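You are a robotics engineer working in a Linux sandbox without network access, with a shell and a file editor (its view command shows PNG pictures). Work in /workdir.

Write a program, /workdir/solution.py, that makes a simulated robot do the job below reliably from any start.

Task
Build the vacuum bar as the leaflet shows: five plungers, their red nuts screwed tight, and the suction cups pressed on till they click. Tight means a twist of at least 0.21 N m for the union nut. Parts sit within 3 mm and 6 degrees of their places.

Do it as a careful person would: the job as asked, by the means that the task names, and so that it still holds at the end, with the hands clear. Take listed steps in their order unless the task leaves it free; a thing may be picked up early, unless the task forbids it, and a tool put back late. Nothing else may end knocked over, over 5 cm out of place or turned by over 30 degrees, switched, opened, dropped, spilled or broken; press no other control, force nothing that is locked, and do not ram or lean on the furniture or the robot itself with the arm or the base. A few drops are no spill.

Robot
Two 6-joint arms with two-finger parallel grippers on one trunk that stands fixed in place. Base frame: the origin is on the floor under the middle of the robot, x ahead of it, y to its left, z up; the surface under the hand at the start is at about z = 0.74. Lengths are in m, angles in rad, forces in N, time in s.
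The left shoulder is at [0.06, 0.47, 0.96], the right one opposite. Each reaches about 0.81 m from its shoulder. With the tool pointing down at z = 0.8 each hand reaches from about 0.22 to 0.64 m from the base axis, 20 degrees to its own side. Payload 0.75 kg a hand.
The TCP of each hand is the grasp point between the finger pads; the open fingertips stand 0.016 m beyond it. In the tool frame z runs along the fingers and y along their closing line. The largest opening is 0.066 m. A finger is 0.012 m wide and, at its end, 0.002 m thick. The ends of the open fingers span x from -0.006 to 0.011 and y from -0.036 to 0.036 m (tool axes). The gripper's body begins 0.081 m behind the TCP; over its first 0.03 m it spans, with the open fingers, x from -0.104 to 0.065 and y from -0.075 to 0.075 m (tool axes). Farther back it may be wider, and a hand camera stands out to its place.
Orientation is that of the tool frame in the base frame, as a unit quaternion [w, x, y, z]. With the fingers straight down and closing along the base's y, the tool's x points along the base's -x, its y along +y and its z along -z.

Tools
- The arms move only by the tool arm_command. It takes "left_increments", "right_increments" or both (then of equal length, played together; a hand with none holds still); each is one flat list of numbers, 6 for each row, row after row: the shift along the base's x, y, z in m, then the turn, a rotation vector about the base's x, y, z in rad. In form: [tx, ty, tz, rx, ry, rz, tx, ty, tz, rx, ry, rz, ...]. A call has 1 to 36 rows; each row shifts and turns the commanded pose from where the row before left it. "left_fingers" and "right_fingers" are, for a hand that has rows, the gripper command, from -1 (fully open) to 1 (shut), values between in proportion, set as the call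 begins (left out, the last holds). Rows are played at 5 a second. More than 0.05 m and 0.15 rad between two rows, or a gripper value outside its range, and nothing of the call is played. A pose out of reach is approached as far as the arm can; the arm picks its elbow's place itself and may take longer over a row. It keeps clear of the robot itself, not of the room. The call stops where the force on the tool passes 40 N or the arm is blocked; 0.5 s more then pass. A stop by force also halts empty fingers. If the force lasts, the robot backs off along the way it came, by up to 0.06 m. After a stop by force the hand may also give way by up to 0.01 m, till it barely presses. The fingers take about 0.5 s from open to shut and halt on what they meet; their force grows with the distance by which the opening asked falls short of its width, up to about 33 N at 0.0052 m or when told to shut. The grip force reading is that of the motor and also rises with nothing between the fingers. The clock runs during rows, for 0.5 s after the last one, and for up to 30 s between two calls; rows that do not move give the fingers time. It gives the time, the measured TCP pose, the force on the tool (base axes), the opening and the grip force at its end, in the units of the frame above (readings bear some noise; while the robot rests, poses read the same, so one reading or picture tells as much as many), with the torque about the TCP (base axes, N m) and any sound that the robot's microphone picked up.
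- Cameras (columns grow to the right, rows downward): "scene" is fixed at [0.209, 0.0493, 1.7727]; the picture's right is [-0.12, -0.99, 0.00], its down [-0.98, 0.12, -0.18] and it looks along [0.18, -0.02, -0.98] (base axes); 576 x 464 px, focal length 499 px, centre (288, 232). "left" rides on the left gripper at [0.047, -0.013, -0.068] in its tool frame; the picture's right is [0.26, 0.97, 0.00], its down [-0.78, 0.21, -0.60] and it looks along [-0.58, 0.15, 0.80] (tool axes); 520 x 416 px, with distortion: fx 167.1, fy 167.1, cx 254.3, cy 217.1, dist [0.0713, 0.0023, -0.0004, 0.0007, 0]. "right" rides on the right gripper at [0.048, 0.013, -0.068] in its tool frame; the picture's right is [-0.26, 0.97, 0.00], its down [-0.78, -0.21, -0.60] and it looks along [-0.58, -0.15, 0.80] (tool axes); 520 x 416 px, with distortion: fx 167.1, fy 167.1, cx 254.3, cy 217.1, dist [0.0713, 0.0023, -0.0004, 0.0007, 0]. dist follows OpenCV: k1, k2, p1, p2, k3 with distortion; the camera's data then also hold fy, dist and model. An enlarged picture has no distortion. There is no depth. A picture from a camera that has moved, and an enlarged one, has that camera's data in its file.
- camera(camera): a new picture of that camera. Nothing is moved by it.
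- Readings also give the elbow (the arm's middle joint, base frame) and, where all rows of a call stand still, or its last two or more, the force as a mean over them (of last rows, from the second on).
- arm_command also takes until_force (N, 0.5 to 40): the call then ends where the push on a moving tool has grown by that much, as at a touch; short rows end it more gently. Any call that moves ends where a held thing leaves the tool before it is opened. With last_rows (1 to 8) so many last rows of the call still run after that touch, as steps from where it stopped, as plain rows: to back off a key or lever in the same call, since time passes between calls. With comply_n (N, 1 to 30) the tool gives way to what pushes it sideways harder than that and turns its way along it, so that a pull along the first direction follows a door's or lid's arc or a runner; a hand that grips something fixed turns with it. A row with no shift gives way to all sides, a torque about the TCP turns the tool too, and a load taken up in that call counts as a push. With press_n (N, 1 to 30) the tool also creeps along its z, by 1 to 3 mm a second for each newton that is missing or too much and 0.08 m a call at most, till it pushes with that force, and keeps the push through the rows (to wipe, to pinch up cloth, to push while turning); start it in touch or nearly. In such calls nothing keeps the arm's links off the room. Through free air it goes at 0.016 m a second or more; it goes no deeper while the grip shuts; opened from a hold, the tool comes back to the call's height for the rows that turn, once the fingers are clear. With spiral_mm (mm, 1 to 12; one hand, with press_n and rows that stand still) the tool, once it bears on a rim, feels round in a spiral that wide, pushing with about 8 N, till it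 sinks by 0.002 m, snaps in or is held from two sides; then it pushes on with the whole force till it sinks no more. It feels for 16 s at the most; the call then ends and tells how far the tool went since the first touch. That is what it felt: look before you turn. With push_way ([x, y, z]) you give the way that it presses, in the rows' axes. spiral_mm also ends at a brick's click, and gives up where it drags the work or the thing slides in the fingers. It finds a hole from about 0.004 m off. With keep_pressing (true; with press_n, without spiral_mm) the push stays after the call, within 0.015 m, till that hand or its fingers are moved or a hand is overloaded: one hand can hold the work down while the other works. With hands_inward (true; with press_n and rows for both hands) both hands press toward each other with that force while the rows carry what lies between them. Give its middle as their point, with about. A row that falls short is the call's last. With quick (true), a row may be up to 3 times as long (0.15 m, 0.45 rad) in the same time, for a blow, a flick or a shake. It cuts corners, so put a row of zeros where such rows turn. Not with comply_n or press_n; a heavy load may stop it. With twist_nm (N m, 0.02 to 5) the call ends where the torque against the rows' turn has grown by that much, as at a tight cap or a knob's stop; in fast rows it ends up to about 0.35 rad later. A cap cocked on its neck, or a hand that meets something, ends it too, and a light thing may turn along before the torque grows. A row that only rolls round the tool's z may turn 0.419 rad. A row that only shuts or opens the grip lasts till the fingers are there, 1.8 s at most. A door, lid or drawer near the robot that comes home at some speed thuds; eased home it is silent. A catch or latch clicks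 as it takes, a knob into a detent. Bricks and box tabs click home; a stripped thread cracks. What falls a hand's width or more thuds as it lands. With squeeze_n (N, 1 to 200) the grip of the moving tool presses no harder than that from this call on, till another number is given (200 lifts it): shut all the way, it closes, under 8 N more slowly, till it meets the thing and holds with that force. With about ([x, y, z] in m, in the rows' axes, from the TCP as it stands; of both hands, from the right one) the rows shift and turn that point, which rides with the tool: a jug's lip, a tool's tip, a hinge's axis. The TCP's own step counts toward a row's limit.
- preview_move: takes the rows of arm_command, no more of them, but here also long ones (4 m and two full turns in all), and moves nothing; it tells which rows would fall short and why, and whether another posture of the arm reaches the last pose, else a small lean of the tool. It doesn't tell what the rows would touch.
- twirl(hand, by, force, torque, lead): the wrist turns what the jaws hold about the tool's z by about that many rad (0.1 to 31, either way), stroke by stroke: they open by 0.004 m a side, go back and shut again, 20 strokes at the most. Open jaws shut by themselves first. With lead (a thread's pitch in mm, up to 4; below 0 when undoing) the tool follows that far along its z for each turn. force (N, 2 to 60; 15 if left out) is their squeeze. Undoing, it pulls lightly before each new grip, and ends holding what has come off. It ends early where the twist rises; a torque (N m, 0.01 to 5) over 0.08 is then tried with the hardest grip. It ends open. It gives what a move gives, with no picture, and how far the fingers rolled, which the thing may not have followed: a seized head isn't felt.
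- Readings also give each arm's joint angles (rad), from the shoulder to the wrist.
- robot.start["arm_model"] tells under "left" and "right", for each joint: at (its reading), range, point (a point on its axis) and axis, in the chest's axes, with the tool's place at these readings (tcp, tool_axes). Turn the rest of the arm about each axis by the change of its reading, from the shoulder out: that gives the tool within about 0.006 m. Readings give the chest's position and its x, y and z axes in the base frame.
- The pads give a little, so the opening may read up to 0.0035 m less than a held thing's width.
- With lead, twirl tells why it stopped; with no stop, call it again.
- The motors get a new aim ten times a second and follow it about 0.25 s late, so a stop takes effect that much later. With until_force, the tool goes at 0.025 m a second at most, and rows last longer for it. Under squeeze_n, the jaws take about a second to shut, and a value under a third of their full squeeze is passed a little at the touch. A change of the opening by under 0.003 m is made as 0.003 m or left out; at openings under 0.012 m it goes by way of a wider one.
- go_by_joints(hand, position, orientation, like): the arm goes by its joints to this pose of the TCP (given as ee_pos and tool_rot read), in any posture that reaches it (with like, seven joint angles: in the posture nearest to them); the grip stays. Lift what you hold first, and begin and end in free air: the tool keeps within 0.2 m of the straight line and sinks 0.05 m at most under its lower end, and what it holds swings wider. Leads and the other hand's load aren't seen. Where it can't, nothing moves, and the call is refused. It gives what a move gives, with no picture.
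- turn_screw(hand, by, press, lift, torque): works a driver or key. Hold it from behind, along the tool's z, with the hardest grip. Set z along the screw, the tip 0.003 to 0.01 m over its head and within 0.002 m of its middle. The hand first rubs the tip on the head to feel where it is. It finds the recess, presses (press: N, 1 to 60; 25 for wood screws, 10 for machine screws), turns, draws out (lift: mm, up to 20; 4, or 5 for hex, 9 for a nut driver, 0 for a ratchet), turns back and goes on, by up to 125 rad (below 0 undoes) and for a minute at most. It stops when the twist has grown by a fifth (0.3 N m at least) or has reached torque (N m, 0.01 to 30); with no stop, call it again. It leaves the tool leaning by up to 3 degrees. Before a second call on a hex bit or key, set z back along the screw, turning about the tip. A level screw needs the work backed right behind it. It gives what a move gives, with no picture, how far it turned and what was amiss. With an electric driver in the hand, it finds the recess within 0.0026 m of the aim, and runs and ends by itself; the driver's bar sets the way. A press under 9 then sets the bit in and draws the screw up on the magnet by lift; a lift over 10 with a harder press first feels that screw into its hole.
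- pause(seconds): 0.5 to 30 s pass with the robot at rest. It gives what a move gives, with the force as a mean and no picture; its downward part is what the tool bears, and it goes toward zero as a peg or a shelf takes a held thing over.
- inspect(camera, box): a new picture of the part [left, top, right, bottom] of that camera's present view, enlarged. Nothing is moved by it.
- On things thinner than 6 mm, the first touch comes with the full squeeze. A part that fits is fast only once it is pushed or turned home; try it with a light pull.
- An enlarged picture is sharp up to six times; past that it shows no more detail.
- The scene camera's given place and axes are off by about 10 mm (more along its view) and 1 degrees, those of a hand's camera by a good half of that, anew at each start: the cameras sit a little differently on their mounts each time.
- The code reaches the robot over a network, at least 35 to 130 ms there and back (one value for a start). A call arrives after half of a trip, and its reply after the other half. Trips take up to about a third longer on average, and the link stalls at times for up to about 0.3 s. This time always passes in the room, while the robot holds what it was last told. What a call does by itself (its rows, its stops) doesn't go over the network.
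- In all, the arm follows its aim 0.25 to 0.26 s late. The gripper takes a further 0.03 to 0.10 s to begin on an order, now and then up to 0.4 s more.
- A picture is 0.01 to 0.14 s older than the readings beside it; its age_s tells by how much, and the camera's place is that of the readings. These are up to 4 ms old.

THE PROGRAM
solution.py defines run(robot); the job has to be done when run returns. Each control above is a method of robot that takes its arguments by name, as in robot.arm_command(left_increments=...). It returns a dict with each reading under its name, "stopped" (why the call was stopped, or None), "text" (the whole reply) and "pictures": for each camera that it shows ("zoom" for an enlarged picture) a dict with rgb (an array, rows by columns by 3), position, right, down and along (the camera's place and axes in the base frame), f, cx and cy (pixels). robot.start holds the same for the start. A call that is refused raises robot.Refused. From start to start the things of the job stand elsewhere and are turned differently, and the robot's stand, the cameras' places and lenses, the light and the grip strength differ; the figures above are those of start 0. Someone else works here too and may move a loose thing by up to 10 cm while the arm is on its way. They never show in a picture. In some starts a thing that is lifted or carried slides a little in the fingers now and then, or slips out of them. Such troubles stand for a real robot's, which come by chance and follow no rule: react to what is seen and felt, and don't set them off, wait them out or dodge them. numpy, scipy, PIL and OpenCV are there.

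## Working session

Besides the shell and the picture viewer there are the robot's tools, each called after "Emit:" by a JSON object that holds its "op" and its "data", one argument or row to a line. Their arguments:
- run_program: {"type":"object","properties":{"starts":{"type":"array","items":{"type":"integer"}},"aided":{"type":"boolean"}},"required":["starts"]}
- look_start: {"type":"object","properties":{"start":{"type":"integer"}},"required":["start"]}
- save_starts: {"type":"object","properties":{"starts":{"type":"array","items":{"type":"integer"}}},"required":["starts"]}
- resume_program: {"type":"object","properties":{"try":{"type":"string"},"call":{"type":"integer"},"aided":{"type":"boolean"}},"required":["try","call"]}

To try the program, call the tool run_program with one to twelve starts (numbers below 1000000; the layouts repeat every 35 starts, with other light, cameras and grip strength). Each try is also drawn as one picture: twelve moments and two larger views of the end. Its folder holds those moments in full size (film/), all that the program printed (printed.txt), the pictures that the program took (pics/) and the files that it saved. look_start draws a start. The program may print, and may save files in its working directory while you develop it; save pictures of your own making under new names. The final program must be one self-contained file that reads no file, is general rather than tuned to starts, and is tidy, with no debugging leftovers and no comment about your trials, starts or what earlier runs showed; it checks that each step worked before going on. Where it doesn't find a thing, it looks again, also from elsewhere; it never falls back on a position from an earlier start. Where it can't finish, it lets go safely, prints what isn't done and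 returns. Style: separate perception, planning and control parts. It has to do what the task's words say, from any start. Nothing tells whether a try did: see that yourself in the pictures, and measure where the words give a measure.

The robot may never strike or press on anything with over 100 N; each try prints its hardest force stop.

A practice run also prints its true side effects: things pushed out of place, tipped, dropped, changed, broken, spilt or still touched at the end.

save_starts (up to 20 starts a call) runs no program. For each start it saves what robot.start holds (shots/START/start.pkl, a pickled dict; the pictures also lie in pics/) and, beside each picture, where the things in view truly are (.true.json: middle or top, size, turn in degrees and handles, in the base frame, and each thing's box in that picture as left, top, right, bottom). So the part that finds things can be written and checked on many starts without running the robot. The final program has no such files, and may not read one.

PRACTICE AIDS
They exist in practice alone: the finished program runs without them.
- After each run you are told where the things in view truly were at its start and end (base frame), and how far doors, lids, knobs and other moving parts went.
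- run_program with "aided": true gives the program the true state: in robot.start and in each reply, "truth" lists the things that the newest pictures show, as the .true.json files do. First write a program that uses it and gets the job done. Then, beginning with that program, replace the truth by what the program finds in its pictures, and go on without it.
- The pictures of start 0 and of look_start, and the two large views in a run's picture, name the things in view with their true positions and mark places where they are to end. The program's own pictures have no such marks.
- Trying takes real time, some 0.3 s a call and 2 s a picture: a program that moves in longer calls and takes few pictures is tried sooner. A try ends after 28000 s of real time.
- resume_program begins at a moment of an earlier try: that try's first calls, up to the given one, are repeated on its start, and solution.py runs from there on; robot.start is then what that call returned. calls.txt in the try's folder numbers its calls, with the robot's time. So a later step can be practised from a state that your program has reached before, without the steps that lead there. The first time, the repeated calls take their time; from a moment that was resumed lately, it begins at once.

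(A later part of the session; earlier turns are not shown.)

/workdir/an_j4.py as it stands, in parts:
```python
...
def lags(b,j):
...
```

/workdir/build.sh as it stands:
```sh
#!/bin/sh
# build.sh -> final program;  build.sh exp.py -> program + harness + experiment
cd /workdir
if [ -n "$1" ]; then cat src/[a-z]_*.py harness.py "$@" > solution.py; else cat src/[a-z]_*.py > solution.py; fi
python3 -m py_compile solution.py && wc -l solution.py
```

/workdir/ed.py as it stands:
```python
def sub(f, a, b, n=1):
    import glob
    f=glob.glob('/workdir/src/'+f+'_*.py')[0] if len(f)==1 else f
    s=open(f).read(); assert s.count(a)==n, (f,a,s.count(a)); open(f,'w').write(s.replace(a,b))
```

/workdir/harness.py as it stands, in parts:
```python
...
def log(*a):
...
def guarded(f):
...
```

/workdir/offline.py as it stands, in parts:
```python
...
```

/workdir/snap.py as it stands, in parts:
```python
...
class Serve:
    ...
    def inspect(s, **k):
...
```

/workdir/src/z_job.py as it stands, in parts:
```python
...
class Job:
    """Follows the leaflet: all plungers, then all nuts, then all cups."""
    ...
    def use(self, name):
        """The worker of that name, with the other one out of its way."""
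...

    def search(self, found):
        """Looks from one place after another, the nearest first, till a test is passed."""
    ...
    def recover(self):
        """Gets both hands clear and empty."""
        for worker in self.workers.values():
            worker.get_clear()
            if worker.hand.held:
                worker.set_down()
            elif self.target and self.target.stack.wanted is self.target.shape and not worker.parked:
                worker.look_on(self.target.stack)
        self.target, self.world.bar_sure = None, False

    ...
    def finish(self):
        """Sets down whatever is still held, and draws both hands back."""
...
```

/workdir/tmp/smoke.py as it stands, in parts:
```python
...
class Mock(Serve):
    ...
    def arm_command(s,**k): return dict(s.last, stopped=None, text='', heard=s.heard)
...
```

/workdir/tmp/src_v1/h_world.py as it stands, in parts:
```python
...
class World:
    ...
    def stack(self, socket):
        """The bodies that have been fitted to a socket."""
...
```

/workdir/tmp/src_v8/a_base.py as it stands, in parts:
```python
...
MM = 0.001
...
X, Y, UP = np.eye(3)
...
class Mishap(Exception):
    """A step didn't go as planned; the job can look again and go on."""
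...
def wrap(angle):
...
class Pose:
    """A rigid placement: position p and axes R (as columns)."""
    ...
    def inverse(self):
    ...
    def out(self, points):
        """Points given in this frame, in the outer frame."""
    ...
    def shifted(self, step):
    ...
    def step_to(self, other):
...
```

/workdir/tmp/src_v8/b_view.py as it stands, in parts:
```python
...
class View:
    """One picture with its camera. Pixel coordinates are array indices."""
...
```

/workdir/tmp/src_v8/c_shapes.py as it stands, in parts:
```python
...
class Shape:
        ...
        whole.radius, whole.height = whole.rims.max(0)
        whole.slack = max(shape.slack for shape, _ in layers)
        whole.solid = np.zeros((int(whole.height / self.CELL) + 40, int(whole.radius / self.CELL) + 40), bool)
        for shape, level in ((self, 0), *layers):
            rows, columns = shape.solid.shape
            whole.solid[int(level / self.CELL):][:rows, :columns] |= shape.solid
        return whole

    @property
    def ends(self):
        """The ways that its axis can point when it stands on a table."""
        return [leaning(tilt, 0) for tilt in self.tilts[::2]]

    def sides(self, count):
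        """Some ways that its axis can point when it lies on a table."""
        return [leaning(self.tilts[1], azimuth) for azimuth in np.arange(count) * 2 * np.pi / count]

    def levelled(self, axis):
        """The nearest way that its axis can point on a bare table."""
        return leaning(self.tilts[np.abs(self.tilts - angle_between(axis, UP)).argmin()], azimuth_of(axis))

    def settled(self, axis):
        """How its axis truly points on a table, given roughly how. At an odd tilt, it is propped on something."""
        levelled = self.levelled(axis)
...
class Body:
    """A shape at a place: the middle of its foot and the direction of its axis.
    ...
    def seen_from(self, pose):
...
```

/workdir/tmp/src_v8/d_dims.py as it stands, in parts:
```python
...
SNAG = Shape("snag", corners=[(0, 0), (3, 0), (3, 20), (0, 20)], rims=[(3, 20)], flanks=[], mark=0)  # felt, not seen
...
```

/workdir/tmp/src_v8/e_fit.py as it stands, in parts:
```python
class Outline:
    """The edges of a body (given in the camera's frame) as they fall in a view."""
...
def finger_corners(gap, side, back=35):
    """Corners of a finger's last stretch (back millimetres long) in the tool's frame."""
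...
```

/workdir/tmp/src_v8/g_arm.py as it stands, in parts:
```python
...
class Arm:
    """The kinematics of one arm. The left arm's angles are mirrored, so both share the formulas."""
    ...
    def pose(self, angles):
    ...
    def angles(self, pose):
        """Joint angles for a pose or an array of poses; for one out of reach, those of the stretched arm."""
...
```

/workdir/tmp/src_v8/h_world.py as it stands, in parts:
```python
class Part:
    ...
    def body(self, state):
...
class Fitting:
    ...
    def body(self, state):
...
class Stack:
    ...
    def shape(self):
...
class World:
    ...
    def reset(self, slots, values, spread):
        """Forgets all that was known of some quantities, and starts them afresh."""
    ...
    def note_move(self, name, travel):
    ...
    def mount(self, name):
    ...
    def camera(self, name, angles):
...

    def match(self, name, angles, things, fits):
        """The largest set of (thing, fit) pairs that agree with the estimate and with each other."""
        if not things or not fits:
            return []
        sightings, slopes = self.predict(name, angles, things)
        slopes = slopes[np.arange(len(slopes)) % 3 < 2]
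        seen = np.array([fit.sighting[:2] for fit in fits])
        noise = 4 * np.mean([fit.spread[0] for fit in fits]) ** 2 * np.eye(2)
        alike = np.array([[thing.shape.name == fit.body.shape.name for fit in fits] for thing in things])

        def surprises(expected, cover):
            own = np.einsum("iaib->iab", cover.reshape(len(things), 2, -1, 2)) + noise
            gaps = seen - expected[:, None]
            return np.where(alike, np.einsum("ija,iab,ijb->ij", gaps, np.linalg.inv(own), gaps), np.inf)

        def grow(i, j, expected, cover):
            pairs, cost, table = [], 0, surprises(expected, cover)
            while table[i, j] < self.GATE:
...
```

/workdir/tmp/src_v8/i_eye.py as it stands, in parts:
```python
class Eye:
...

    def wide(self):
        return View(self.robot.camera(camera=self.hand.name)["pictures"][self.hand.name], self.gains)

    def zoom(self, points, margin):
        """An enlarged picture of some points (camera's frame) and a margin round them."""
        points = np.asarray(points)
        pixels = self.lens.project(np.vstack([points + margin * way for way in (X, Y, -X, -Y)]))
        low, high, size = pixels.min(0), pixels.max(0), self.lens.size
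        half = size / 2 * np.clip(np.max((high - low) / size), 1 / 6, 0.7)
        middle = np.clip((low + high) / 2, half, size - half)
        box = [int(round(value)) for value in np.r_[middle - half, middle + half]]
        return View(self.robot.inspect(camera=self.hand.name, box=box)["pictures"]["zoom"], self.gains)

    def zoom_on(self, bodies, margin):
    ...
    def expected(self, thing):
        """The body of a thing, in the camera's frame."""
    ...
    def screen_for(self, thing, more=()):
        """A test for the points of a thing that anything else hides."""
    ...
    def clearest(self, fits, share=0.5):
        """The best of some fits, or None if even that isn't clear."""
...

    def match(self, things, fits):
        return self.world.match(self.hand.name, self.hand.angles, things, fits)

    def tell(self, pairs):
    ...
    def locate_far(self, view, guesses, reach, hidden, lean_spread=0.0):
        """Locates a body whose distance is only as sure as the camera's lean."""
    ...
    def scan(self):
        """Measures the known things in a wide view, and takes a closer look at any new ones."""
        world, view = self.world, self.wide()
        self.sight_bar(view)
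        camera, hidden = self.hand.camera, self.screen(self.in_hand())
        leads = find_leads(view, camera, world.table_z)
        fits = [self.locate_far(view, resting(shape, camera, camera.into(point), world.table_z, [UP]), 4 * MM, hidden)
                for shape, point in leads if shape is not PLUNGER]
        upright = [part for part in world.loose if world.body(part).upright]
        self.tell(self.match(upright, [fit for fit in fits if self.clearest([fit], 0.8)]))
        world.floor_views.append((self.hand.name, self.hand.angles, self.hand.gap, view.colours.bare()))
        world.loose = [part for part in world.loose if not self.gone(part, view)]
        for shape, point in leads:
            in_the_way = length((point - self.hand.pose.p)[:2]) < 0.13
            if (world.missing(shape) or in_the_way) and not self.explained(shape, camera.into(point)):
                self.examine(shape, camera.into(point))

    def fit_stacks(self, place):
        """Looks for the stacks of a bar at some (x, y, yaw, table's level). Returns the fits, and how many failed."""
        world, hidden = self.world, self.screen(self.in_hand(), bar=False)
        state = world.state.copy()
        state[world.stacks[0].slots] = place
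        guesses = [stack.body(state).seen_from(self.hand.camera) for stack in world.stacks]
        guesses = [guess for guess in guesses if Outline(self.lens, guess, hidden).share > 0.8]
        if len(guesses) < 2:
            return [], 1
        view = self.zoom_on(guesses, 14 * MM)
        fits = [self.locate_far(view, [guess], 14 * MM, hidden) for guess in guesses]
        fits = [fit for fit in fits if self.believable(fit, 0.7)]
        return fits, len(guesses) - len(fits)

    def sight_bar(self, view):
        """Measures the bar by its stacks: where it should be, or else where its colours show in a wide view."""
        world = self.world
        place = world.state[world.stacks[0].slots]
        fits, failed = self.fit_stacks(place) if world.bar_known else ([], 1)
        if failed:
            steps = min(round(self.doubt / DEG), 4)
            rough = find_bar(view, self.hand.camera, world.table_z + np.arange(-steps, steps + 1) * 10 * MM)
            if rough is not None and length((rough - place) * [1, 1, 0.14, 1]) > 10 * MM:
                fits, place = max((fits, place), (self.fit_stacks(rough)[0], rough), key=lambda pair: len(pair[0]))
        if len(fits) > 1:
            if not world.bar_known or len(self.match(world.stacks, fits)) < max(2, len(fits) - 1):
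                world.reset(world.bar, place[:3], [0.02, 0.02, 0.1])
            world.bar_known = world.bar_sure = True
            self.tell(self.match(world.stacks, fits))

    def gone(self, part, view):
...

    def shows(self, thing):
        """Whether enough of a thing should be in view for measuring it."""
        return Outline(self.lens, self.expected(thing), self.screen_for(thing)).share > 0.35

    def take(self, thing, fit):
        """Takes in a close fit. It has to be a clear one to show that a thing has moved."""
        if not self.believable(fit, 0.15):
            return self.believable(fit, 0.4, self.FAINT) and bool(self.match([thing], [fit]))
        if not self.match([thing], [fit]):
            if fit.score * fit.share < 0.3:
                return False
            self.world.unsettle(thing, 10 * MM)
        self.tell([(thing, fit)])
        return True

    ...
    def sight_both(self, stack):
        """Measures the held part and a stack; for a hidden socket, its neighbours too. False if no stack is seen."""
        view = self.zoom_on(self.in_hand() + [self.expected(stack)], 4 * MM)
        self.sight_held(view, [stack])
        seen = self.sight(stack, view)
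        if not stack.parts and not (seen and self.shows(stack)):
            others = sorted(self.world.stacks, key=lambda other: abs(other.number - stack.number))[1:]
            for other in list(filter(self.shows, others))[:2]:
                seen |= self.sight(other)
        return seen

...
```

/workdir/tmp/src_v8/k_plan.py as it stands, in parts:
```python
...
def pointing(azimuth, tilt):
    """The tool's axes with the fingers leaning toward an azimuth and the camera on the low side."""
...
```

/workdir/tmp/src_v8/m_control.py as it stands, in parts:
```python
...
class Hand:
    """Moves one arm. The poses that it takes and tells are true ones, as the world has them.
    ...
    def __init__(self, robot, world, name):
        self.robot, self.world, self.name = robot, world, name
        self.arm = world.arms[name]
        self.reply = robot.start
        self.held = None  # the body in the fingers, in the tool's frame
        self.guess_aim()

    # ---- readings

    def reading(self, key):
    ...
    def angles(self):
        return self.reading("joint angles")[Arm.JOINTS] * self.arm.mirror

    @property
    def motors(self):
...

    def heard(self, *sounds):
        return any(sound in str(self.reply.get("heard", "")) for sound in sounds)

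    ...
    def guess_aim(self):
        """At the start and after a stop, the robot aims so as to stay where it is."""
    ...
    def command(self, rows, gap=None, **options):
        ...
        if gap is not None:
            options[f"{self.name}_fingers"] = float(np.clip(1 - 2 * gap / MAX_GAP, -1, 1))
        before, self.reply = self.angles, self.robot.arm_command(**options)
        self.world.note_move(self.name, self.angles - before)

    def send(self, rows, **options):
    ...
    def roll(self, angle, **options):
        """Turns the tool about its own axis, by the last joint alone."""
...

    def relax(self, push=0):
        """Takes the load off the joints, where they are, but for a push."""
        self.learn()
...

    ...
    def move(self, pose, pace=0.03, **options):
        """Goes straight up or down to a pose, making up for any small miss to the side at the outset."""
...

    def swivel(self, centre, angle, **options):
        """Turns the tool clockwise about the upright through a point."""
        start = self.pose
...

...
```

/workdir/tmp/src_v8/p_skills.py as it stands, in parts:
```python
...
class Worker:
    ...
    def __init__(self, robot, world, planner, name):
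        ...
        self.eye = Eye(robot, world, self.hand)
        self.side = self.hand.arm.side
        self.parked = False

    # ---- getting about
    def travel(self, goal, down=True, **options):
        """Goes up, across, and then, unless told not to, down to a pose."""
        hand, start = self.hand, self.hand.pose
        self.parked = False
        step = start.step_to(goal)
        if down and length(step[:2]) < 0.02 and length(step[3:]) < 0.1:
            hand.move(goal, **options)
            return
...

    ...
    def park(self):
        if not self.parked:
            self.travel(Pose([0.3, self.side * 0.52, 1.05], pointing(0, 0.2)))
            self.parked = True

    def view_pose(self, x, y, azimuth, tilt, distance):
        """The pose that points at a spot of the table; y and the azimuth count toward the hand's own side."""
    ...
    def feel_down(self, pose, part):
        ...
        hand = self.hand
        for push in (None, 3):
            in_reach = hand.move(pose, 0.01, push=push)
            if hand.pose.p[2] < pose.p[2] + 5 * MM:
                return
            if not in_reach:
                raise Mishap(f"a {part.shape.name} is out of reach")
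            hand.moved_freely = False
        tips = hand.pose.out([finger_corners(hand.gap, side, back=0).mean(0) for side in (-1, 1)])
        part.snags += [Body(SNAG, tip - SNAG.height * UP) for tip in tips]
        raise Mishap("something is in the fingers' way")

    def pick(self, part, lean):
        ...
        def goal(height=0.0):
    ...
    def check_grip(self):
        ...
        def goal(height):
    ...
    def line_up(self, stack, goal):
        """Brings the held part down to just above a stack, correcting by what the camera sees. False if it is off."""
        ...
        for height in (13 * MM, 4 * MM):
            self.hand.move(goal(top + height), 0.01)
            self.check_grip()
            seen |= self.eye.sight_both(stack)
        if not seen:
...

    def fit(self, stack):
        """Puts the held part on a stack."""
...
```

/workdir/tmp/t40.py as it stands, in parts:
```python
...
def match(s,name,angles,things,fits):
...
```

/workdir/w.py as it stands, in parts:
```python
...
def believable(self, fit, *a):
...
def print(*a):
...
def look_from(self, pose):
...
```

View /workdir/tmp/m.png

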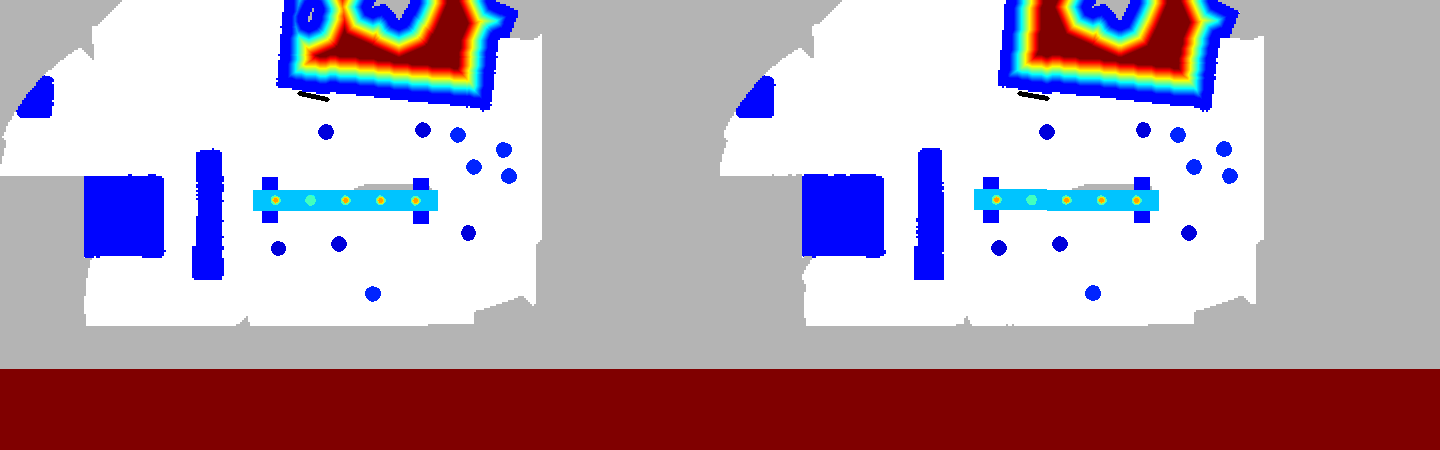

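```bash
cd /workdir; cat > tmp/e33.py <<'E'
from ed import sub
# 1. creep
sub('m', """        self.held = None  # the body in the fingers, in the tool's frame
        self.guess_aim()
""", """        self.held = None  # the body in the fingers, in the tool's frame
        self.pictured = []  # the joint angles as read with each picture since the last reply
        self.guess_aim()
""")
sub('m', """        return self.reading("joint angles")[Arm.JOINTS] * self.arm.mirror

""", """        \"\"\"The joint readings, with what the arm has crept since while at rest.\"\"\"
        creep = wrap(self.pictured[-1] - self.pictured[0]) if self.pictured else 0
        return self.reading("joint angles")[Arm.JOINTS] * self.arm.mirror + creep

""")
sub('m', """    def heard(self, *sounds):
""", """    def note_reply(self, reply):
        before, self.reply, self.pictured = self.angles, reply, []
        self.world.note_move(self.name, self.angles - before)

    def note_picture(self, view):
        self.pictured.append(self.arm.angles(view.read_pose @ self.arm.mount.inverse()))

    def heard(self, *sounds):
""")
sub('m', """        before, self.reply = self.angles, self.robot.arm_command(**options)
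        self.world.note_move(self.name, self.angles - before)
""", """        self.note_reply(self.robot.arm_command(**options))
""")
sub('i', """    def wide(self):
        return View(self.robot.camera(camera=self.hand.name)["pictures"][self.hand.name], self.gains)
""", """    def view_of(self, picture):
        view = View(picture, self.gains)
        self.hand.note_picture(view)
        return view

    def wide(self):
        return self.view_of(self.robot.camera(camera=self.hand.name)["pictures"][self.hand.name])
""")
sub('i', """        return View(self.robot.inspect(camera=self.hand.name, box=box)["pictures"]["zoom"], self.gains)
""", """        return self.view_of(self.robot.inspect(camera=self.hand.name, box=box)["pictures"]["zoom"])
""")
# 2. known association
sub('h', """    def match(self, name, angles, things, fits):
        \"\"\"The largest set of (thing, fit) pairs that agree with the estimate and with each other.\"\"\"
        if not things or not fits:
            return []
""", """    def match(self, name, angles, candidates):
        \"\"\"Of some (thing, fit) pairs, the largest set that agrees with the estimate and with itself.\"\"\"
        if not candidates:
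            return []
        things, fits = (list(dict.fromkeys(column)) for column in zip(*candidates))
""")
sub('h', """        alike = np.array([[thing.shape.name == fit.body.shape.name for fit in fits] for thing in things])
""", """        allowed = np.array([[(thing, fit) in candidates for fit in fits] for thing in things])
""")
sub('h', "np.where(alike, np.einsum", "np.where(allowed, np.einsum")
sub('i', """    def match(self, things, fits):
        return self.world.match(self.hand.name, self.hand.angles, things, fits)
""", """    def match(self, candidates):
        return self.world.match(self.hand.name, self.hand.angles, candidates)
""")
sub('i', """        self.tell(self.match(upright, [fit for fit in fits if self.clearest([fit], 0.8)]))
""", """        self.tell(self.match([(part, fit) for part in upright for fit in fits
                              if self.clearest([fit], 0.8) and fit.body.shape is part.shape]))
""")
sub('i', """        \"\"\"Looks for the stacks of a bar at some (x, y, yaw, table's level). Returns the fits, and how many failed.\"\"\"
""", """        \"\"\"Looks for the stacks of a bar at some (x, y, yaw, table's level): (stack, fit) pairs, and how many failed.\"\"\"
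""")
sub('i', """        guesses = [stack.body(state).seen_from(self.hand.camera) for stack in world.stacks]
        guesses = [guess for guess in guesses if Outline(self.lens, guess, hidden).share > 0.8]
        if len(guesses) < 2:
            return [], 1
        view = self.zoom_on(guesses, 14 * MM)
        fits = [self.locate_far(view, [guess], 14 * MM, hidden) for guess in guesses]
        fits = [fit for fit in fits if self.believable(fit, 0.7)]
        return fits, len(guesses) - len(fits)
""", """        guesses = {stack: stack.body(state).seen_from(self.hand.camera) for stack in world.stacks}
        guesses = {stack: guess for stack, guess in guesses.items() if Outline(self.lens, guess, hidden).share > 0.8}
        if len(guesses) < 2:
            return [], 1
        view = self.zoom_on(guesses.values(), 14 * MM)
        pairs = [(stack, self.locate_far(view, [guess], 14 * MM, hidden)) for stack, guess in guesses.items()]
        pairs = [(stack, fit) for stack, fit in pairs if self.believable(fit, 0.7)]
        return pairs, len(guesses) - len(pairs)
""")
sub('i', """        fits, failed = self.fit_stacks(place) if world.bar_known else ([], 1)
""", """        pairs, failed = self.fit_stacks(place) if world.bar_known else ([], 1)
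""")
sub('i', """                fits, place = max((fits, place), (self.fit_stacks(rough)[0], rough), key=lambda pair: len(pair[0]))
        if len(fits) > 1:
            if not world.bar_known or len(self.match(world.stacks, fits)) < max(2, len(fits) - 1):
                world.reset(world.bar, place[:3], [0.02, 0.02, 0.1])
            world.bar_known = world.bar_sure = True
            self.tell(self.match(world.stacks, fits))
""", """                pairs, place = max((pairs, place), (self.fit_stacks(rough)[0], rough), key=lambda way: len(way[0]))
        if len(pairs) > 1:
            if not world.bar_known or len(self.match(pairs)) < max(2, len(pairs) - 1):
                world.reset(world.bar, place[:3], [0.02, 0.02, 0.1])
            world.bar_known = world.bar_sure = True
            self.tell(self.match(pairs))
""")
sub('i', "bool(self.match([thing], [fit]))", "bool(self.match([(thing, fit)]))")
sub('i', "if not self.match([thing], [fit]):", "if not self.match([(thing, fit)]):")
# 3. wrist turned over
sub('m', """    def relax(self, push=0):
""", """    def unwind(self, pose):
        \"\"\"Brings a wrist that has turned over back to its usual posture, on the way to a pose in free air.\"\"\"
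        self.move(self.pose.shifted(max(pose.p[2] - self.pose.p[2], 0) * UP))
        like = np.zeros(7)
        like[Arm.JOINTS] = self.arm.angles(pose) * self.arm.mirror
        orientation = np.roll(Rotation.from_matrix(pose.R).as_quat(), 1)
        self.note_reply(self.robot.go_by_joints(hand=self.name, position=pose.p.tolist(),
                                                orientation=orientation.tolist(), like=like.tolist()))
        self.guess_aim()

    def relax(self, push=0):
""")
sub('m', """    @property
    def twist(self):
""", """    @property
    def turned_over(self):
        \"\"\"Whether the wrist has been pushed through its straight posture, and now bends the other way.\"\"\"
        return self.angles[4] < 0

    @property
    def twist(self):
""")
sub('p', """        self.side = self.hand.arm.side
""", """        self.side = self.hand.arm.side
        self.berth = Pose([0.3, self.side * 0.52, 1.05], pointing(0, 0.2))
""")
sub('p', """        hand, start = self.hand, self.hand.pose
        self.parked = False
        step = start.step_to(goal)
""", """        hand, self.parked = self.hand, False
        if hand.turned_over:
            hand.unwind(self.berth)
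        start = hand.pose
        step = start.step_to(goal)
""")
sub('p', "self.travel(Pose([0.3, self.side * 0.52, 1.05], pointing(0, 0.2)))", "self.travel(self.berth)")
# 4. held up
sub('m', """    def swivel(self, centre, angle, **options):
""", """    def lower(self, pose):
        \"\"\"Takes a short step down, with a light push if it lags. False if something holds it up.\"\"\"
        for push in (None, 3):
            in_reach = self.move(pose, 0.01, push=push)
            if self.pose.p[2] < pose.p[2] + 5 * MM:
                return True
            if not in_reach:
                raise Mishap(f"the {self.name} hand can't reach so far")
            self.moved_freely = False
        return False

    def swivel(self, centre, angle, **options):
""")
sub('p', """        for push in (None, 3):
            in_reach = hand.move(pose, 0.01, push=push)
            if hand.pose.p[2] < pose.p[2] + 5 * MM:
                return
            if not in_reach:
                raise Mishap(f"a {part.shape.name} is out of reach")
            hand.moved_freely = False
        tips = hand.pose.out([finger_corners(hand.gap, side, back=0).mean(0) for side in (-1, 1)])
        part.snags += [Body(SNAG, tip - SNAG.height * UP) for tip in tips]
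        raise Mishap("something is in the fingers' way")
""", """        if not hand.lower(pose):
            tips = hand.pose.out([finger_corners(hand.gap, side, back=0).mean(0) for side in (-1, 1)])
            part.snags += [Body(SNAG, tip - SNAG.height * UP) for tip in tips]
            raise Mishap("something is in the fingers' way")
""")
sub('p', """            self.hand.move(goal(top + height), 0.01)
            self.check_grip()
""", """            if not self.hand.lower(goal(top + height)):
                raise Mishap("something is in the way to the socket")
            self.check_grip()
""")
# 5. neighbours
sub('i', """    def shows(self, thing):
        \"\"\"Whether enough of a thing should be in view for measuring it.\"\"\"
        return Outline(self.lens, self.expected(thing), self.screen_for(thing)).share > 0.35
""", """    def shows(self, thing, share=0.35):
        \"\"\"Whether enough of a thing should be in view for measuring it.\"\"\"
        return Outline(self.lens, self.expected(thing), self.screen_for(thing)).share > share
""")
sub('i', """for a hidden socket, its neighbours too.""", """for a hidden one, its neighbours too.""")
sub('i', """        if not stack.parts and not (seen and self.shows(stack)):
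""", """        if not (seen and stack.parts) and not self.shows(stack, 0.35 if seen else 0.55):
""")
sub('z', """            elif self.target and self.target.stack.wanted is self.target.shape and not worker.parked:
""", """            if self.target and self.target.stack.wanted is self.target.shape and not worker.parked:
""")
E
./py tmp/e33.py; python3 lint.py | grep -v "unused local\|attr?"; grep -n "match(" src/*.py
cat > tmp/t46.py <<'E'
# z errors of line_up moves
import re,glob,numpy as np
Z=[]
for f in glob.glob('runs/023_start*/out.txt')+glob.glob('runs/019_start*/out.txt'):
    if '124' in f: continue
    inside=False
    for l in open(f):
        if '.line_up(' in l: inside=True
        elif 'line_up ->' in l or 'PRINT' in l: inside=False
        elif inside:
            m=re.search(r' e \[([^\]]*)\]',l)
            if m:
                Z.append(float(m.group(1).split()[2]))
                if Z[-1]>4: print(f,l[:150].strip())
print(len(Z),np.percentile(Z,[0,1,50,99,100]))
E
python3 tmp/t46.py
```

```text
never used run
src/h_world.py:191:    def match(self, name, angles, candidates):
src/i_eye.py:65:    def match(self, candidates):
src/i_eye.py:66:        return self.world.match(self.hand.name, self.hand.angles, candidates)
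src/i_eye.py:112:        self.tell(self.match([(part, fit) for part in upright for fit in fits
src/i_eye.py:146:            if not world.bar_known or len(self.match(pairs)) < max(2, len(pairs) - 1):
src/i_eye.py:149:            self.tell(self.match(pairs))
src/i_eye.py:200:            return self.believable(fit, 0.4, self.FAINT) and bool(self.match([(thing, fit)]))
src/i_eye.py:201:        if not self.match([(thing, fit)]):
runs/023_start105/out.txt [697]   . r t1061 n2 p [446.2 12.3 867.0] e [1.5 -1.7 4.1] az 140 F [2.8 2.2 2.9] T -0.03 gap 26.4
runs/023_start109/out.txt [780]   . r t1163 n1 p [482.4 48.9 870.0] e [2.0 0.4 6.0] az 140 F [0.1 1.1 3.0] T 0.03 gap 26.9
runs/023_start114/out.txt [211]   . l t281 n1 p [548.4 36.4 853.4] e [1.1 1.3 4.2] az 50 F [-6.0 5.6 1.6] T -0.03 gap 10.4
runs/023_start114/out.txt [372]   . r t513 n5 p [563.4 -29.5 873.0] e [2.0 0.0 4.4] az 130 F [2.2 1.6 3.2] T 0.00 gap 29.1
runs/023_start114/out.txt [374]   . r t514 n2 p [563.7 -29.9 865.7] e [2.0 -0.4 6.1] az 130 F [3.6 3.2 2.3] T -0.00 gap 29.1
runs/023_start106/out.txt [272]   . l t397 n1 p [441.7 1.3 862.6] e [-0.2 0.5 4.3] az 40 F [-4.5 8.4 1.7] T -0.01 gap 28.4
runs/023_start107/out.txt [537]   . l t719 n2 p [505.7 59.3 859.0] e [1.8 0.1 4.3] az 50 F [2.6 -1.1 3.2] T -0.03 gap 28.0
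runs/019_start2/out.txt [82]   . l t100 n2 p [513.8 -9.6 863.6] e [0.9 0.5 5.4] az 45 F [-6.7 6.9 -2.2] T 0.04 gap 10.5
runs/019_start2/out.txt [209]   . r t264 n2 p [516.7 -8.2 861.6] e [1.6 -0.6 4.6] az 140 F [0.6 -0.3 3.6] T 0.07 gap 27.9
runs/019_start2/out.txt [886]   . r t1228 n2 p [496.2 -14.1 876.2] e [1.5 0.6 4.8] az 135 F [10.8 11.1 -1.7] T 0.01 gap 26.7
runs/019_start2/out.txt [962]   . r t1340 n2 p [502.1 -83.1 878.3] e [2.9 -0.3 6.5] az 130 F [9.0 7.4 -1.7] T -0.05 gap 26.4
runs/019_start2/out.txt [1120]   . r t1538 n2 p [502.4 -82.1 864.0] e [2.0 -0.0 4.1] az 140 F [1.0 1.2 3.7] T 0.01 gap 25.4
runs/019_start2/out.txt [1149]   . r t1570 n3 p [505.4 -80.7 873.3] e [1.7 -1.0 4.9] az 140 F [8.6 7.0 -2.5] T 0.02 gap 25.1
runs/019_start2/out.txt [1213]   . r t1657 n2 p [503.0 -82.3 876.0] e [3.2 -0.3 5.9] az 135 F [8.9 7.8 -2.4] T 0.09 gap 26.0
runs/019_start2/out.txt [1226]   . r t1670 n2 p [503.4 -81.9 874.4] e [3.1 -0.3 4.5] az 135 F [8.6 7.4 -2.7] T 0.07 gap 26.0
runs/019_start2/out.txt [1268]   . r t1731 n2 p [501.9 -84.8 875.8] e [3.0 -1.7 6.4] az 130 F [15.2 13.6 -0.8] T -0.02 gap 25.4
runs/019_start2/out.txt [1329]   . r t1803 n2 p [509.9 -149.4 876.7] e [0.7 1.0 5.3] az 130 F [6.6 3.5 -4.5] T -0.03 gap 26.0
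runs/019_start2/out.txt [1347]   . r t1820 n3 p [510.6 -156.9 877.9] e [-1.0 -5.3 5.8] az 129 F [4.2 2.5 -6.0] T -0.10 gap 25.7
runs/019_start8/out.txt [710]   . r t1052 n2 p [479.1 -40.0 878.9] e [3.5 -0.2 4.2] az 140 F [8.4 8.8 -2.2] T 0.09 gap 26.5
runs/019_start8/out.txt [968]   . l t1417 n2 p [468.2 156.9 877.7] e [3.2 -2.0 4.3] az 50 F [3.5 -3.0 -4.1] T 0.10 gap 26.2
runs/019_start7/out.txt [608]   . r t865 n2 p [408.2 47.2 878.2] e [1.5 -0.1 5.3] az 145 F [7.7 11.7 -2.2] T 0.02 gap 26.5
runs/019_start7/out.txt [719]   . r t1015 n2 p [404.6 118.4 879.5] e [2.0 0.2 4.2] az 150 F [7.4 14.1 -1.6] T 0.05 gap 27.6
runs/019_start7/out.txt [789]   . l t1107 n2 p [398.4 252.6 876.3] e [3.5 0.7 4.1] az 45 F [4.1 -3.6 -4.9] T -0.07 gap 26.3
runs/019_start7/out.txt [936]   . l t1298 n2 p [402.1 180.6 879.1] e [4.3 -0.1 5.7] az 40 F [4.6 -4.7 -4.2] T -0.04 gap 26.5
runs/019_start7/out.txt [951]   . l t1313 n2 p [404.1 180.1 877.2] e [3.9 0.9 4.6] az 40 F [5.4 -5.1 -3.2] T -0.05 gap 26.0
runs/019_start10/out.txt [854]   . r t1174 n2 p [460.0 101.3 877.4] e [2.0 0.6 5.2] az 150 F [8.9 12.4 -3.0] T 0.06 gap 26.8
runs/019_start13/out.txt [859]   . r t1156 n2 p [508.8 42.7 876.8] e [1.5 -2.1 4.4] az 140 F [7.6 8.1 -3.3] T 0.05 gap 26.6
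runs/019_start15/out.txt [321]   . r t446 n4 p [462.6 -52.4 872.3] e [1.2 -3.5 4.7] az 135 F [0.1 0.1 2.8] T -0.02 gap 28.1
runs/019_start15/out.txt [927]   . l t1207 n2 p [457.3 155.2 876.6] e [1.2 0.6 4.8] az 45 F [4.6 -3.1 -3.8] T 0.17 gap 26.0
runs/019_start15/out.txt [991]   . r t1313 n2 p [451.5 91.8 872.8] e [4.1 -1.0 7.5] az 145 F [0.7 1.8 0.3] T -0.02 gap 27.3
runs/019_start15/out.txt [1013]   . r t1335 n2 p [451.5 92.8 878.4] e [3.4 -0.8 5.6] az 145 F [10.8 14.0 -1.4] T 0.07 gap 26.8
runs/019_start11/out.txt [662]   . r t887 n2 p [452.4 56.1 877.9] e [1.7 -1.7 5.4] az 145 F [11.1 14.7 -2.1] T -0.03 gap 26.5
runs/019_start12/out.txt [690]   . r t978 n2 p [456.4 57.5 878.2] e [3.0 -1.3 4.5] az 145 F [9.7 13.2 -1.8] T 0.02 gap 26.8
runs/019_start12/out.txt [732]   . l t1038 n2 p [458.9 119.2 879.1] e [2.4 -0.1 4.4] az 30 F [5.1 -4.7 -3.9] T -0.08 gap 26.8
1058 [-14.2    -6.343   0.      5.343   7.5  ]
```

```bash
cd /workdir; cat > tmp/e34.py <<'E'
from ed import sub
sub('m', """    def lower(self, pose):
""", """    def lower(self, pose, slack):
""")
sub('m', "if self.pose.p[2] < pose.p[2] + 5 * MM:", "if self.pose.p[2] < pose.p[2] + slack:")
sub('p', "if not hand.lower(pose):", "if not hand.lower(pose, 5 * MM):")
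sub('p', "if not self.hand.lower(goal(top + height)):", "if not self.hand.lower(goal(top + height), 10 * MM):")
E
./py tmp/e34.py
cat > x_flip.py <<'E'
# ---------------- experiment: turn the wrist over, and get back ----------------
def _flip(robot):
    job = Job(robot)
    for name, view in (('left', (0.53, 0.1, -30, 35, 0.25)), ('right', (0.45, 0.1, 0, 45, 0.25))):
        k = job.use(name); h = k.hand
        k.look_from(k.view_pose(*Job.VIEWS[0]))
        P = k.view_pose(*view); k.travel(P); q = h.angles
        log('before', q.round(2).tolist())
        f = q + [0, 0, 0, -np.pi * np.sign(q[3]), -2 * q[4], -np.pi * np.sign(q[5])]
        like = np.zeros(7); like[Arm.JOINTS] = f * h.arm.mirror
        try:
            r = robot.go_by_joints(hand=name, position=h.reading('ee_pos').tolist(), orientation=h.reading('tool_rot').tolist(), like=like.tolist())
            h.note_reply(r); h.guess_aim()
        except robot.Refused as e: log('refused', e)
        log('flipped', h.angles.round(2).tolist(), h.turned_over, h.pose.p * 1000)
        k.look_from(k.view_pose(*Job.VIEWS[1]))
        log('after', h.angles.round(2).tolist(), h.turned_over, h.pose.p * 1000, k.view_pose(*Job.VIEWS[1]).p * 1000)
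    job.finish()
run = guarded(_flip)
E
./build.sh w.py x_flip.py
```

```text
2689 solution.py
```

Emit:
{"op": "run_program", "data": {
  "starts": [124],
  "aided": true
}}

```text
start 124: the program ran to its end; ended at 93 s after 56 calls; force stops 0; side effects: none; picture: runs/024_start124/film.png
truly, at the start (base frame, m): vacuum bar middle [0.542, 0.133, 0.773], turned -97.0 degrees; spring plunger middle [0.352, 0.084, 0.769], turned -46.0 degrees; spring plunger middle [0.293, 0.25, 0.769], turned 0.0 degrees; spring plunger middle [0.335, 0.479, 0.769], turned 71.0 degrees; spring plunger middle [0.38, 0.328, 0.769], turned 85.0 degrees; spring plunger middle [0.648, 0.296, 0.769], turned -134.0 degrees; union nut middle [0.281, 0.117, 0.747], turned 89.0 degrees; suction cup middle [0.407, -0.17, 0.752], turned -154.0 degrees; union nut middle [0.325, 0.298, 0.747], turned 144.0 degrees; suction cup middle [0.327, 0.032, 0.752], turned 142.0 degrees; union nut middle [0.407, 0.145, 0.747], turned -175.0 degrees; suction cup middle [0.31, -0.086, 0.752], turned 109.0 degrees; union nut middle [0.428, 0.271, 0.747], turned 85.0 degrees; suction cup middle [0.317, -0.215, 0.752], turned -22.0 degrees; union nut middle [0.364, -0.072, 0.747], turned 64.0 degrees; suction cup middle [0.55, -0.111, 0.752], turned 80.0 degrees
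truly, at the end (base frame, m): vacuum bar middle [0.542, 0.133, 0.773], turned -97.0 degrees; spring plunger middle [0.352, 0.084, 0.769], turned -46.0 degrees; spring plunger middle [0.293, 0.25, 0.769], turned 0.0 degrees; spring plunger middle [0.335, 0.479, 0.769], turned 71.0 degrees; spring plunger middle [0.38, 0.328, 0.769], turned 85.0 degrees; spring plunger middle [0.648, 0.296, 0.769], turned -134.0 degrees; union nut middle [0.281, 0.117, 0.747], turned 89.0 degrees; suction cup middle [0.407, -0.17, 0.752], turned -154.0 degrees; union nut middle [0.325, 0.298, 0.747], turned 144.0 degrees; suction cup middle [0.327, 0.032, 0.752], turned 142.0 degrees; union nut middle [0.407, 0.145, 0.747], turned -175.0 degrees; suction cup middle [0.31, -0.086, 0.752], turned 109.0 degrees; union nut middle [0.428, 0.271, 0.747], turned 85.0 degrees; suction cup middle [0.317, -0.215, 0.752], turned -22.0 degrees; union nut middle [0.364, -0.072, 0.747], turned 64.0 degrees; suction cup middle [0.55, -0.111, 0.752], turned 80.0 degrees
```

```bash
cd /workdir; cut -c1-190 runs/024_start124/out.txt; grep go_by runs/024_start124/calls.txt
```

```text
[1] . r t5 n23 p [300.5 -519.0 1041.8] e [0.4 1.2 3.5] az 90 F [5.1 -0.6 3.0] T -0.02 gap 66.0    
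[2] . l t8 n13 p [396.6 99.0 1018.2] e [0.5 -1.2 -0.3] az 90 F [-4.6 6.5 -1.9] T 0.01 gap 66.0    
[3] . l t10 n3 p [397.2 98.6 1018.5]  az 90 F [-1.2 2.7 0.2] T 0.01 gap 20.2    
[6] . l t12 n3 p [398.2 97.5 1019.0]  az 90 F [-0.4 0.8 0.6] T 0.05 gap 66.0    
[8] l.calibrate() -> None [-2.5 -4.9 -8.5]
[11] l.adopt(.) -> None Body(nut,[430.5 271.3 740.0],[0.0 0.0 57.3]) 0.66
[12] l.adopt(.) -> None Body(nut,[405.1 146.2 740.0],[0.0 0.0 57.3]) 0.62
[13] l.adopt(.) -> None Body(cup,[544.7 -111.0 740.0],[0.0 0.0 57.3]) 0.73
[14] l.adopt(.) -> None Body(plunger,[649.4 294.8 740.0],[0.0 0.0 57.3]) 0.49
[16] l.adopt(.) -> None Body(plunger,[382.8 328.9 740.0],[0.0 0.0 57.3]) 0.49
[16] l.scan() -> None nncpp bar [542.8 132.0 82.5] True off [-0.0 0.2 0.1 0.2 0.2 0.0] tz 740.0
[17] . l t24 n13 p [409.8 169.0 937.8] e [0.3 -0.3 3.9] az 60 F [6.0 -6.9 -0.5] T -0.08 gap 66.0    
[17] before [-0.77, 0.07, 2.0, 0.3, 0.48, -0.48]
[18] flipped [-0.77, 0.07, 2.01, -2.84, -0.47, 2.66] True [405.6 171.3 945.5]
[19] . l t30 n6 p [409.0 170.7 1039.0] e [-1.8 0.9 -0.2] az 61 F [-0.2 -0.7 -5.3] T -0.03 gap 66.0    
[21] . l t39 n21 p [314.9 124.3 971.8] e [-5.9 -4.6 -2.6] az 60 F [-4.7 7.6 -1.1] T -0.00 gap 66.0    
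[25] l.adopt(.) -> None Body(nut,[364.1 -72.8 739.9],[0.0 0.0 57.3]) 0.73
[26] l.adopt(.) -> None Body(nut,[282.2 117.1 739.8],[0.0 0.0 57.3]) 0.59
[27] l.adopt(.) -> None Body(nut,[326.9 297.9 739.8],[0.0 0.0 57.3]) 0.60
[28] l.adopt(.) -> None Body(cup,[407.0 -171.1 739.8],[0.0 0.0 57.3]) 0.79
[29] l.adopt(.) -> None Body(cup,[316.6 -216.0 739.9],[0.0 0.0 57.3]) 0.82
[30] l.adopt(.) -> None Body(cup,[310.1 -85.7 739.9],[0.0 0.0 57.3]) 0.72
[31] l.adopt(.) -> None Body(cup,[327.6 32.0 739.9],[0.0 0.0 57.3]) 0.65
[32] l.adopt(.) -> None Body(plunger,[353.0 83.9 739.9],[0.0 0.0 57.3]) 0.56
[33] l.scan() -> None nncppnnnccccp bar [543.6 131.2 82.6] True off [0.0 0.1 0.0 0.2 0.1 -0.1] tz 739.9
[33] after [-0.97, 0.16, 1.62, 0.09, 1.2, -0.48] False [317.3 122.0 985.4] [322.4 121.7 986.2]
[34] . l t55 n21 p [301.0 519.2 1043.5] e [1.0 -1.0 5.2] az 90 F [5.5 1.1 3.0] T 0.03 gap 66.0    
[35] . r t60 n21 p [394.4 -99.4 1014.0] e [-1.1 2.8 -4.6] az 90 F [-6.0 -8.5 -3.7] T -0.03 gap 66.0    
[36] . r t61 n3 p [395.2 -98.1 1014.9]  az 90 F [-0.4 0.5 1.0] T 0.00 gap 19.9    
[39] . r t63 n3 p [395.0 -98.5 1014.8]  az 90 F [-3.6 -5.5 -2.1] T 0.03 gap 66.0    
[41] r.calibrate() -> None [-4.4 -4.4 -3.3]
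[46] r.scan() -> None nncppnnnccccp bar [540.8 127.7 82.4] True off [0.8 0.3 -0.2 -3.0 1.1 1.5] tz 739.8
[47] . r t70 n13 p [280.6 -101.5 910.5] e [-1.3 -1.4 3.6] az 90 F [1.5 8.5 -2.9] T -0.01 gap 66.0    
[47] before [1.35, 0.24, 1.96, -0.9, 0.99, 1.91]
[48] flipped [1.35, 0.24, 1.96, 2.24, -0.98, -1.22] True [269.4 -95.2 912.9]
[49] . r t76 n7 p [275.0 -89.6 1039.7] e [4.8 1.6 -0.2] az 92 F [0.3 2.1 -4.3] T 0.00 gap 66.0    
[51] . r t85 n21 p [317.4 -124.2 974.5] e [-4.5 2.5 0.1] az 120 F [-3.6 -6.3 -1.8] T -0.03 gap 66.0    
[54] r.adopt(.) -> None Body(plunger,[293.5 248.5 739.8],[0.0 0.0 57.3]) 0.61
[54] r.scan() -> None nncppnnnccccpp bar [542.9 131.0 83.0] True off [0.7 0.3 -0.1 -3.2 0.2 1.1] tz 739.8
[54] after [0.95, 0.16, 1.62, -0.04, 1.19, 0.45] False [321.1 -122.8 985.6] [322.4 -121.7 986.2]
[54] l.get_clear()
[54] r.get_clear()
[55]  . r t88 n3 p [320.8 -123.0 974.0] e [0.1 0.0 0.2] az 120 F [-4.8 -5.7 -0.7] T -0.01 gap 66.0    
[55]  .recover() -> None 
[56] . r t93 n21 p [300.4 -520.0 1043.0] e [0.5 0.1 4.8] az 90 F [5.9 -1.4 2.3] T -0.02 gap 66.0    
18 28.6 s go_by_joints
20 34.5 s go_by_joints
48 74.2 s go_by_joints
50 80.0 s go_by_joints
```

```bash
cd /workdir
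cat an_nut2.py; echo ------; cat an_nut4.py; ls -t an_nut*
```

```text
exec(open('/workdir/offline.py').read())
import sys,re
for run in sys.argv[1:]:
  L=load(run); lines=open(f'runs/{run}/out.txt').read().split('\n'); cur=None; print(run)
  def truth_at(js,p):
    for j in js:
        if j>=len(L): continue
        T=(L[j][2].get('truth') or []) if L[j][2].get('pictures') else []
        n=[t for t in T if t['name']=='union nut' and np.hypot(*(np.array(t['centre'][:2])-p[:2]))<.03 and t['centre'][2]>.79]
        if n: return n[0]
  for l in lines:
    m=re.match(r'\[(\d+)\]\s+(.*)',l)
    if not m: continue
    i,s=int(m[1]),m[2]
    if '.strokes(' in s: head=re.search(r'nut,(\d)',s)[1]+' '+re.search(r'-> \((\w)',s)[1]+' lean %d'%round(-float(re.search(r'\],\[(\S+)',s)[1])); tot=0; mv=[]; first=None; cnt=0
    if re.match(r'[lr]\.stroke\(',s): cur=[]; i0=i
    elif cur is not None and s.startswith('. '):
        p=np.array([float(x) for x in re.search(r'p \[(.*?)\]',s)[1].split()])/1000
        cur.append((re.search(r'T (\S+)',s)[1],re.search(r'gap (\S+)',s)[1]))
    elif cur is not None and s.startswith('stroke ->'):
        a=truth_at(range(i0,i0-9,-1),p); n=truth_at(range(i,i+9),p)
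        if a and n:
            first=first or a; mv.append((np.subtract(n['centre'],a['centre'])[:2]*1000).round().astype(int))
            if 'True' in s: print('  ',head,'past',(first['yaw']-n['yaw']+180)%360-180,'moved',(np.subtract(n['centre'],first['centre'])[:2]*1000).round(),' '.join('%d,%d'%tuple(x) for x in mv if np.abs(x).max()>1),'|',' '.join(c[0] for c in cur[-4:]))
        cur=None
------
# per nut: each stroke's true rotation, level, T/gap profile
from rep import *
import re
def strokes(run):
  L,_=logof(run); lines=open(f'runs/{run}/out.txt').read().split('\n'); cur=None; R=[]
  def truth_at(js,p):
    for j in js:
        if j>=len(L): continue
        T=(L[j][2].get('truth') or []) if L[j][2].get('pictures') else []
        n=[t for t in T if t['name']=='union nut' and np.hypot(*(np.array(t['centre'][:2])-p[:2]))<.03 and t['centre'][2]>.79]
        if n: return n[0]
  for l in lines:
    m=re.match(r'\[(\d+)\]\s+(.*)',l)
    if not m: continue
    i,s=int(m[1]),m[2]
    if '.strokes(' in s: lean=round(-float(re.search(r'\],\[(\S+)',s)[1]))
    if re.match(r'[lr]\.stroke\(',s): cur=dict(i=i,hand=s[0],nut=int(re.search(r'nut,(\d)',s)[1]),lean=lean,rows=[],level=float(re.search(r'nut,\d,([\d.]+)',s)[1]))
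    elif cur is not None and s.startswith('. '):
        p=np.array([float(x) for x in re.search(r'p \[(.*?)\]',s)[1].split()])/1000
        cur['rows'].append((float(re.search(r'T (\S+)',s)[1]),float(re.search(r'gap (\S+)',s)[1]),float(re.search(r'az (\S+)',s)[1]),p,'stopped' in s))
    elif cur is not None and (s.startswith('stroke ->') or 'PRINT' in s):
        cur.update(a=truth_at(range(cur['i'],cur['i']-9,-1),cur['rows'][0][3]),b=truth_at(range(i,i+9),cur['rows'][0][3]),tight='True' in s); R.append(cur); cur=None
  return R
if __name__=='__main__':
  for c in strokes(sys.argv[1]):
    if c['nut']==int(sys.argv[2]):
        a,b=c['a'],c['b']; az=np.unwrap(np.radians([r[2] for r in c['rows']]))
        print(c['i'],c['hand'],c['lean'],'L',c['level'],'true',a and b and ((a['yaw']-b['yaw'])%360,b['centre'][2],b['tilt']),' '.join('%d:%.1f%s'%(r[0]*100,r[1]-20,'!'*r[4]) for r in c['rows']),c['tight'])
an_nut4.py
an_nut3.py
an_nut2.py
an_nut.py
```

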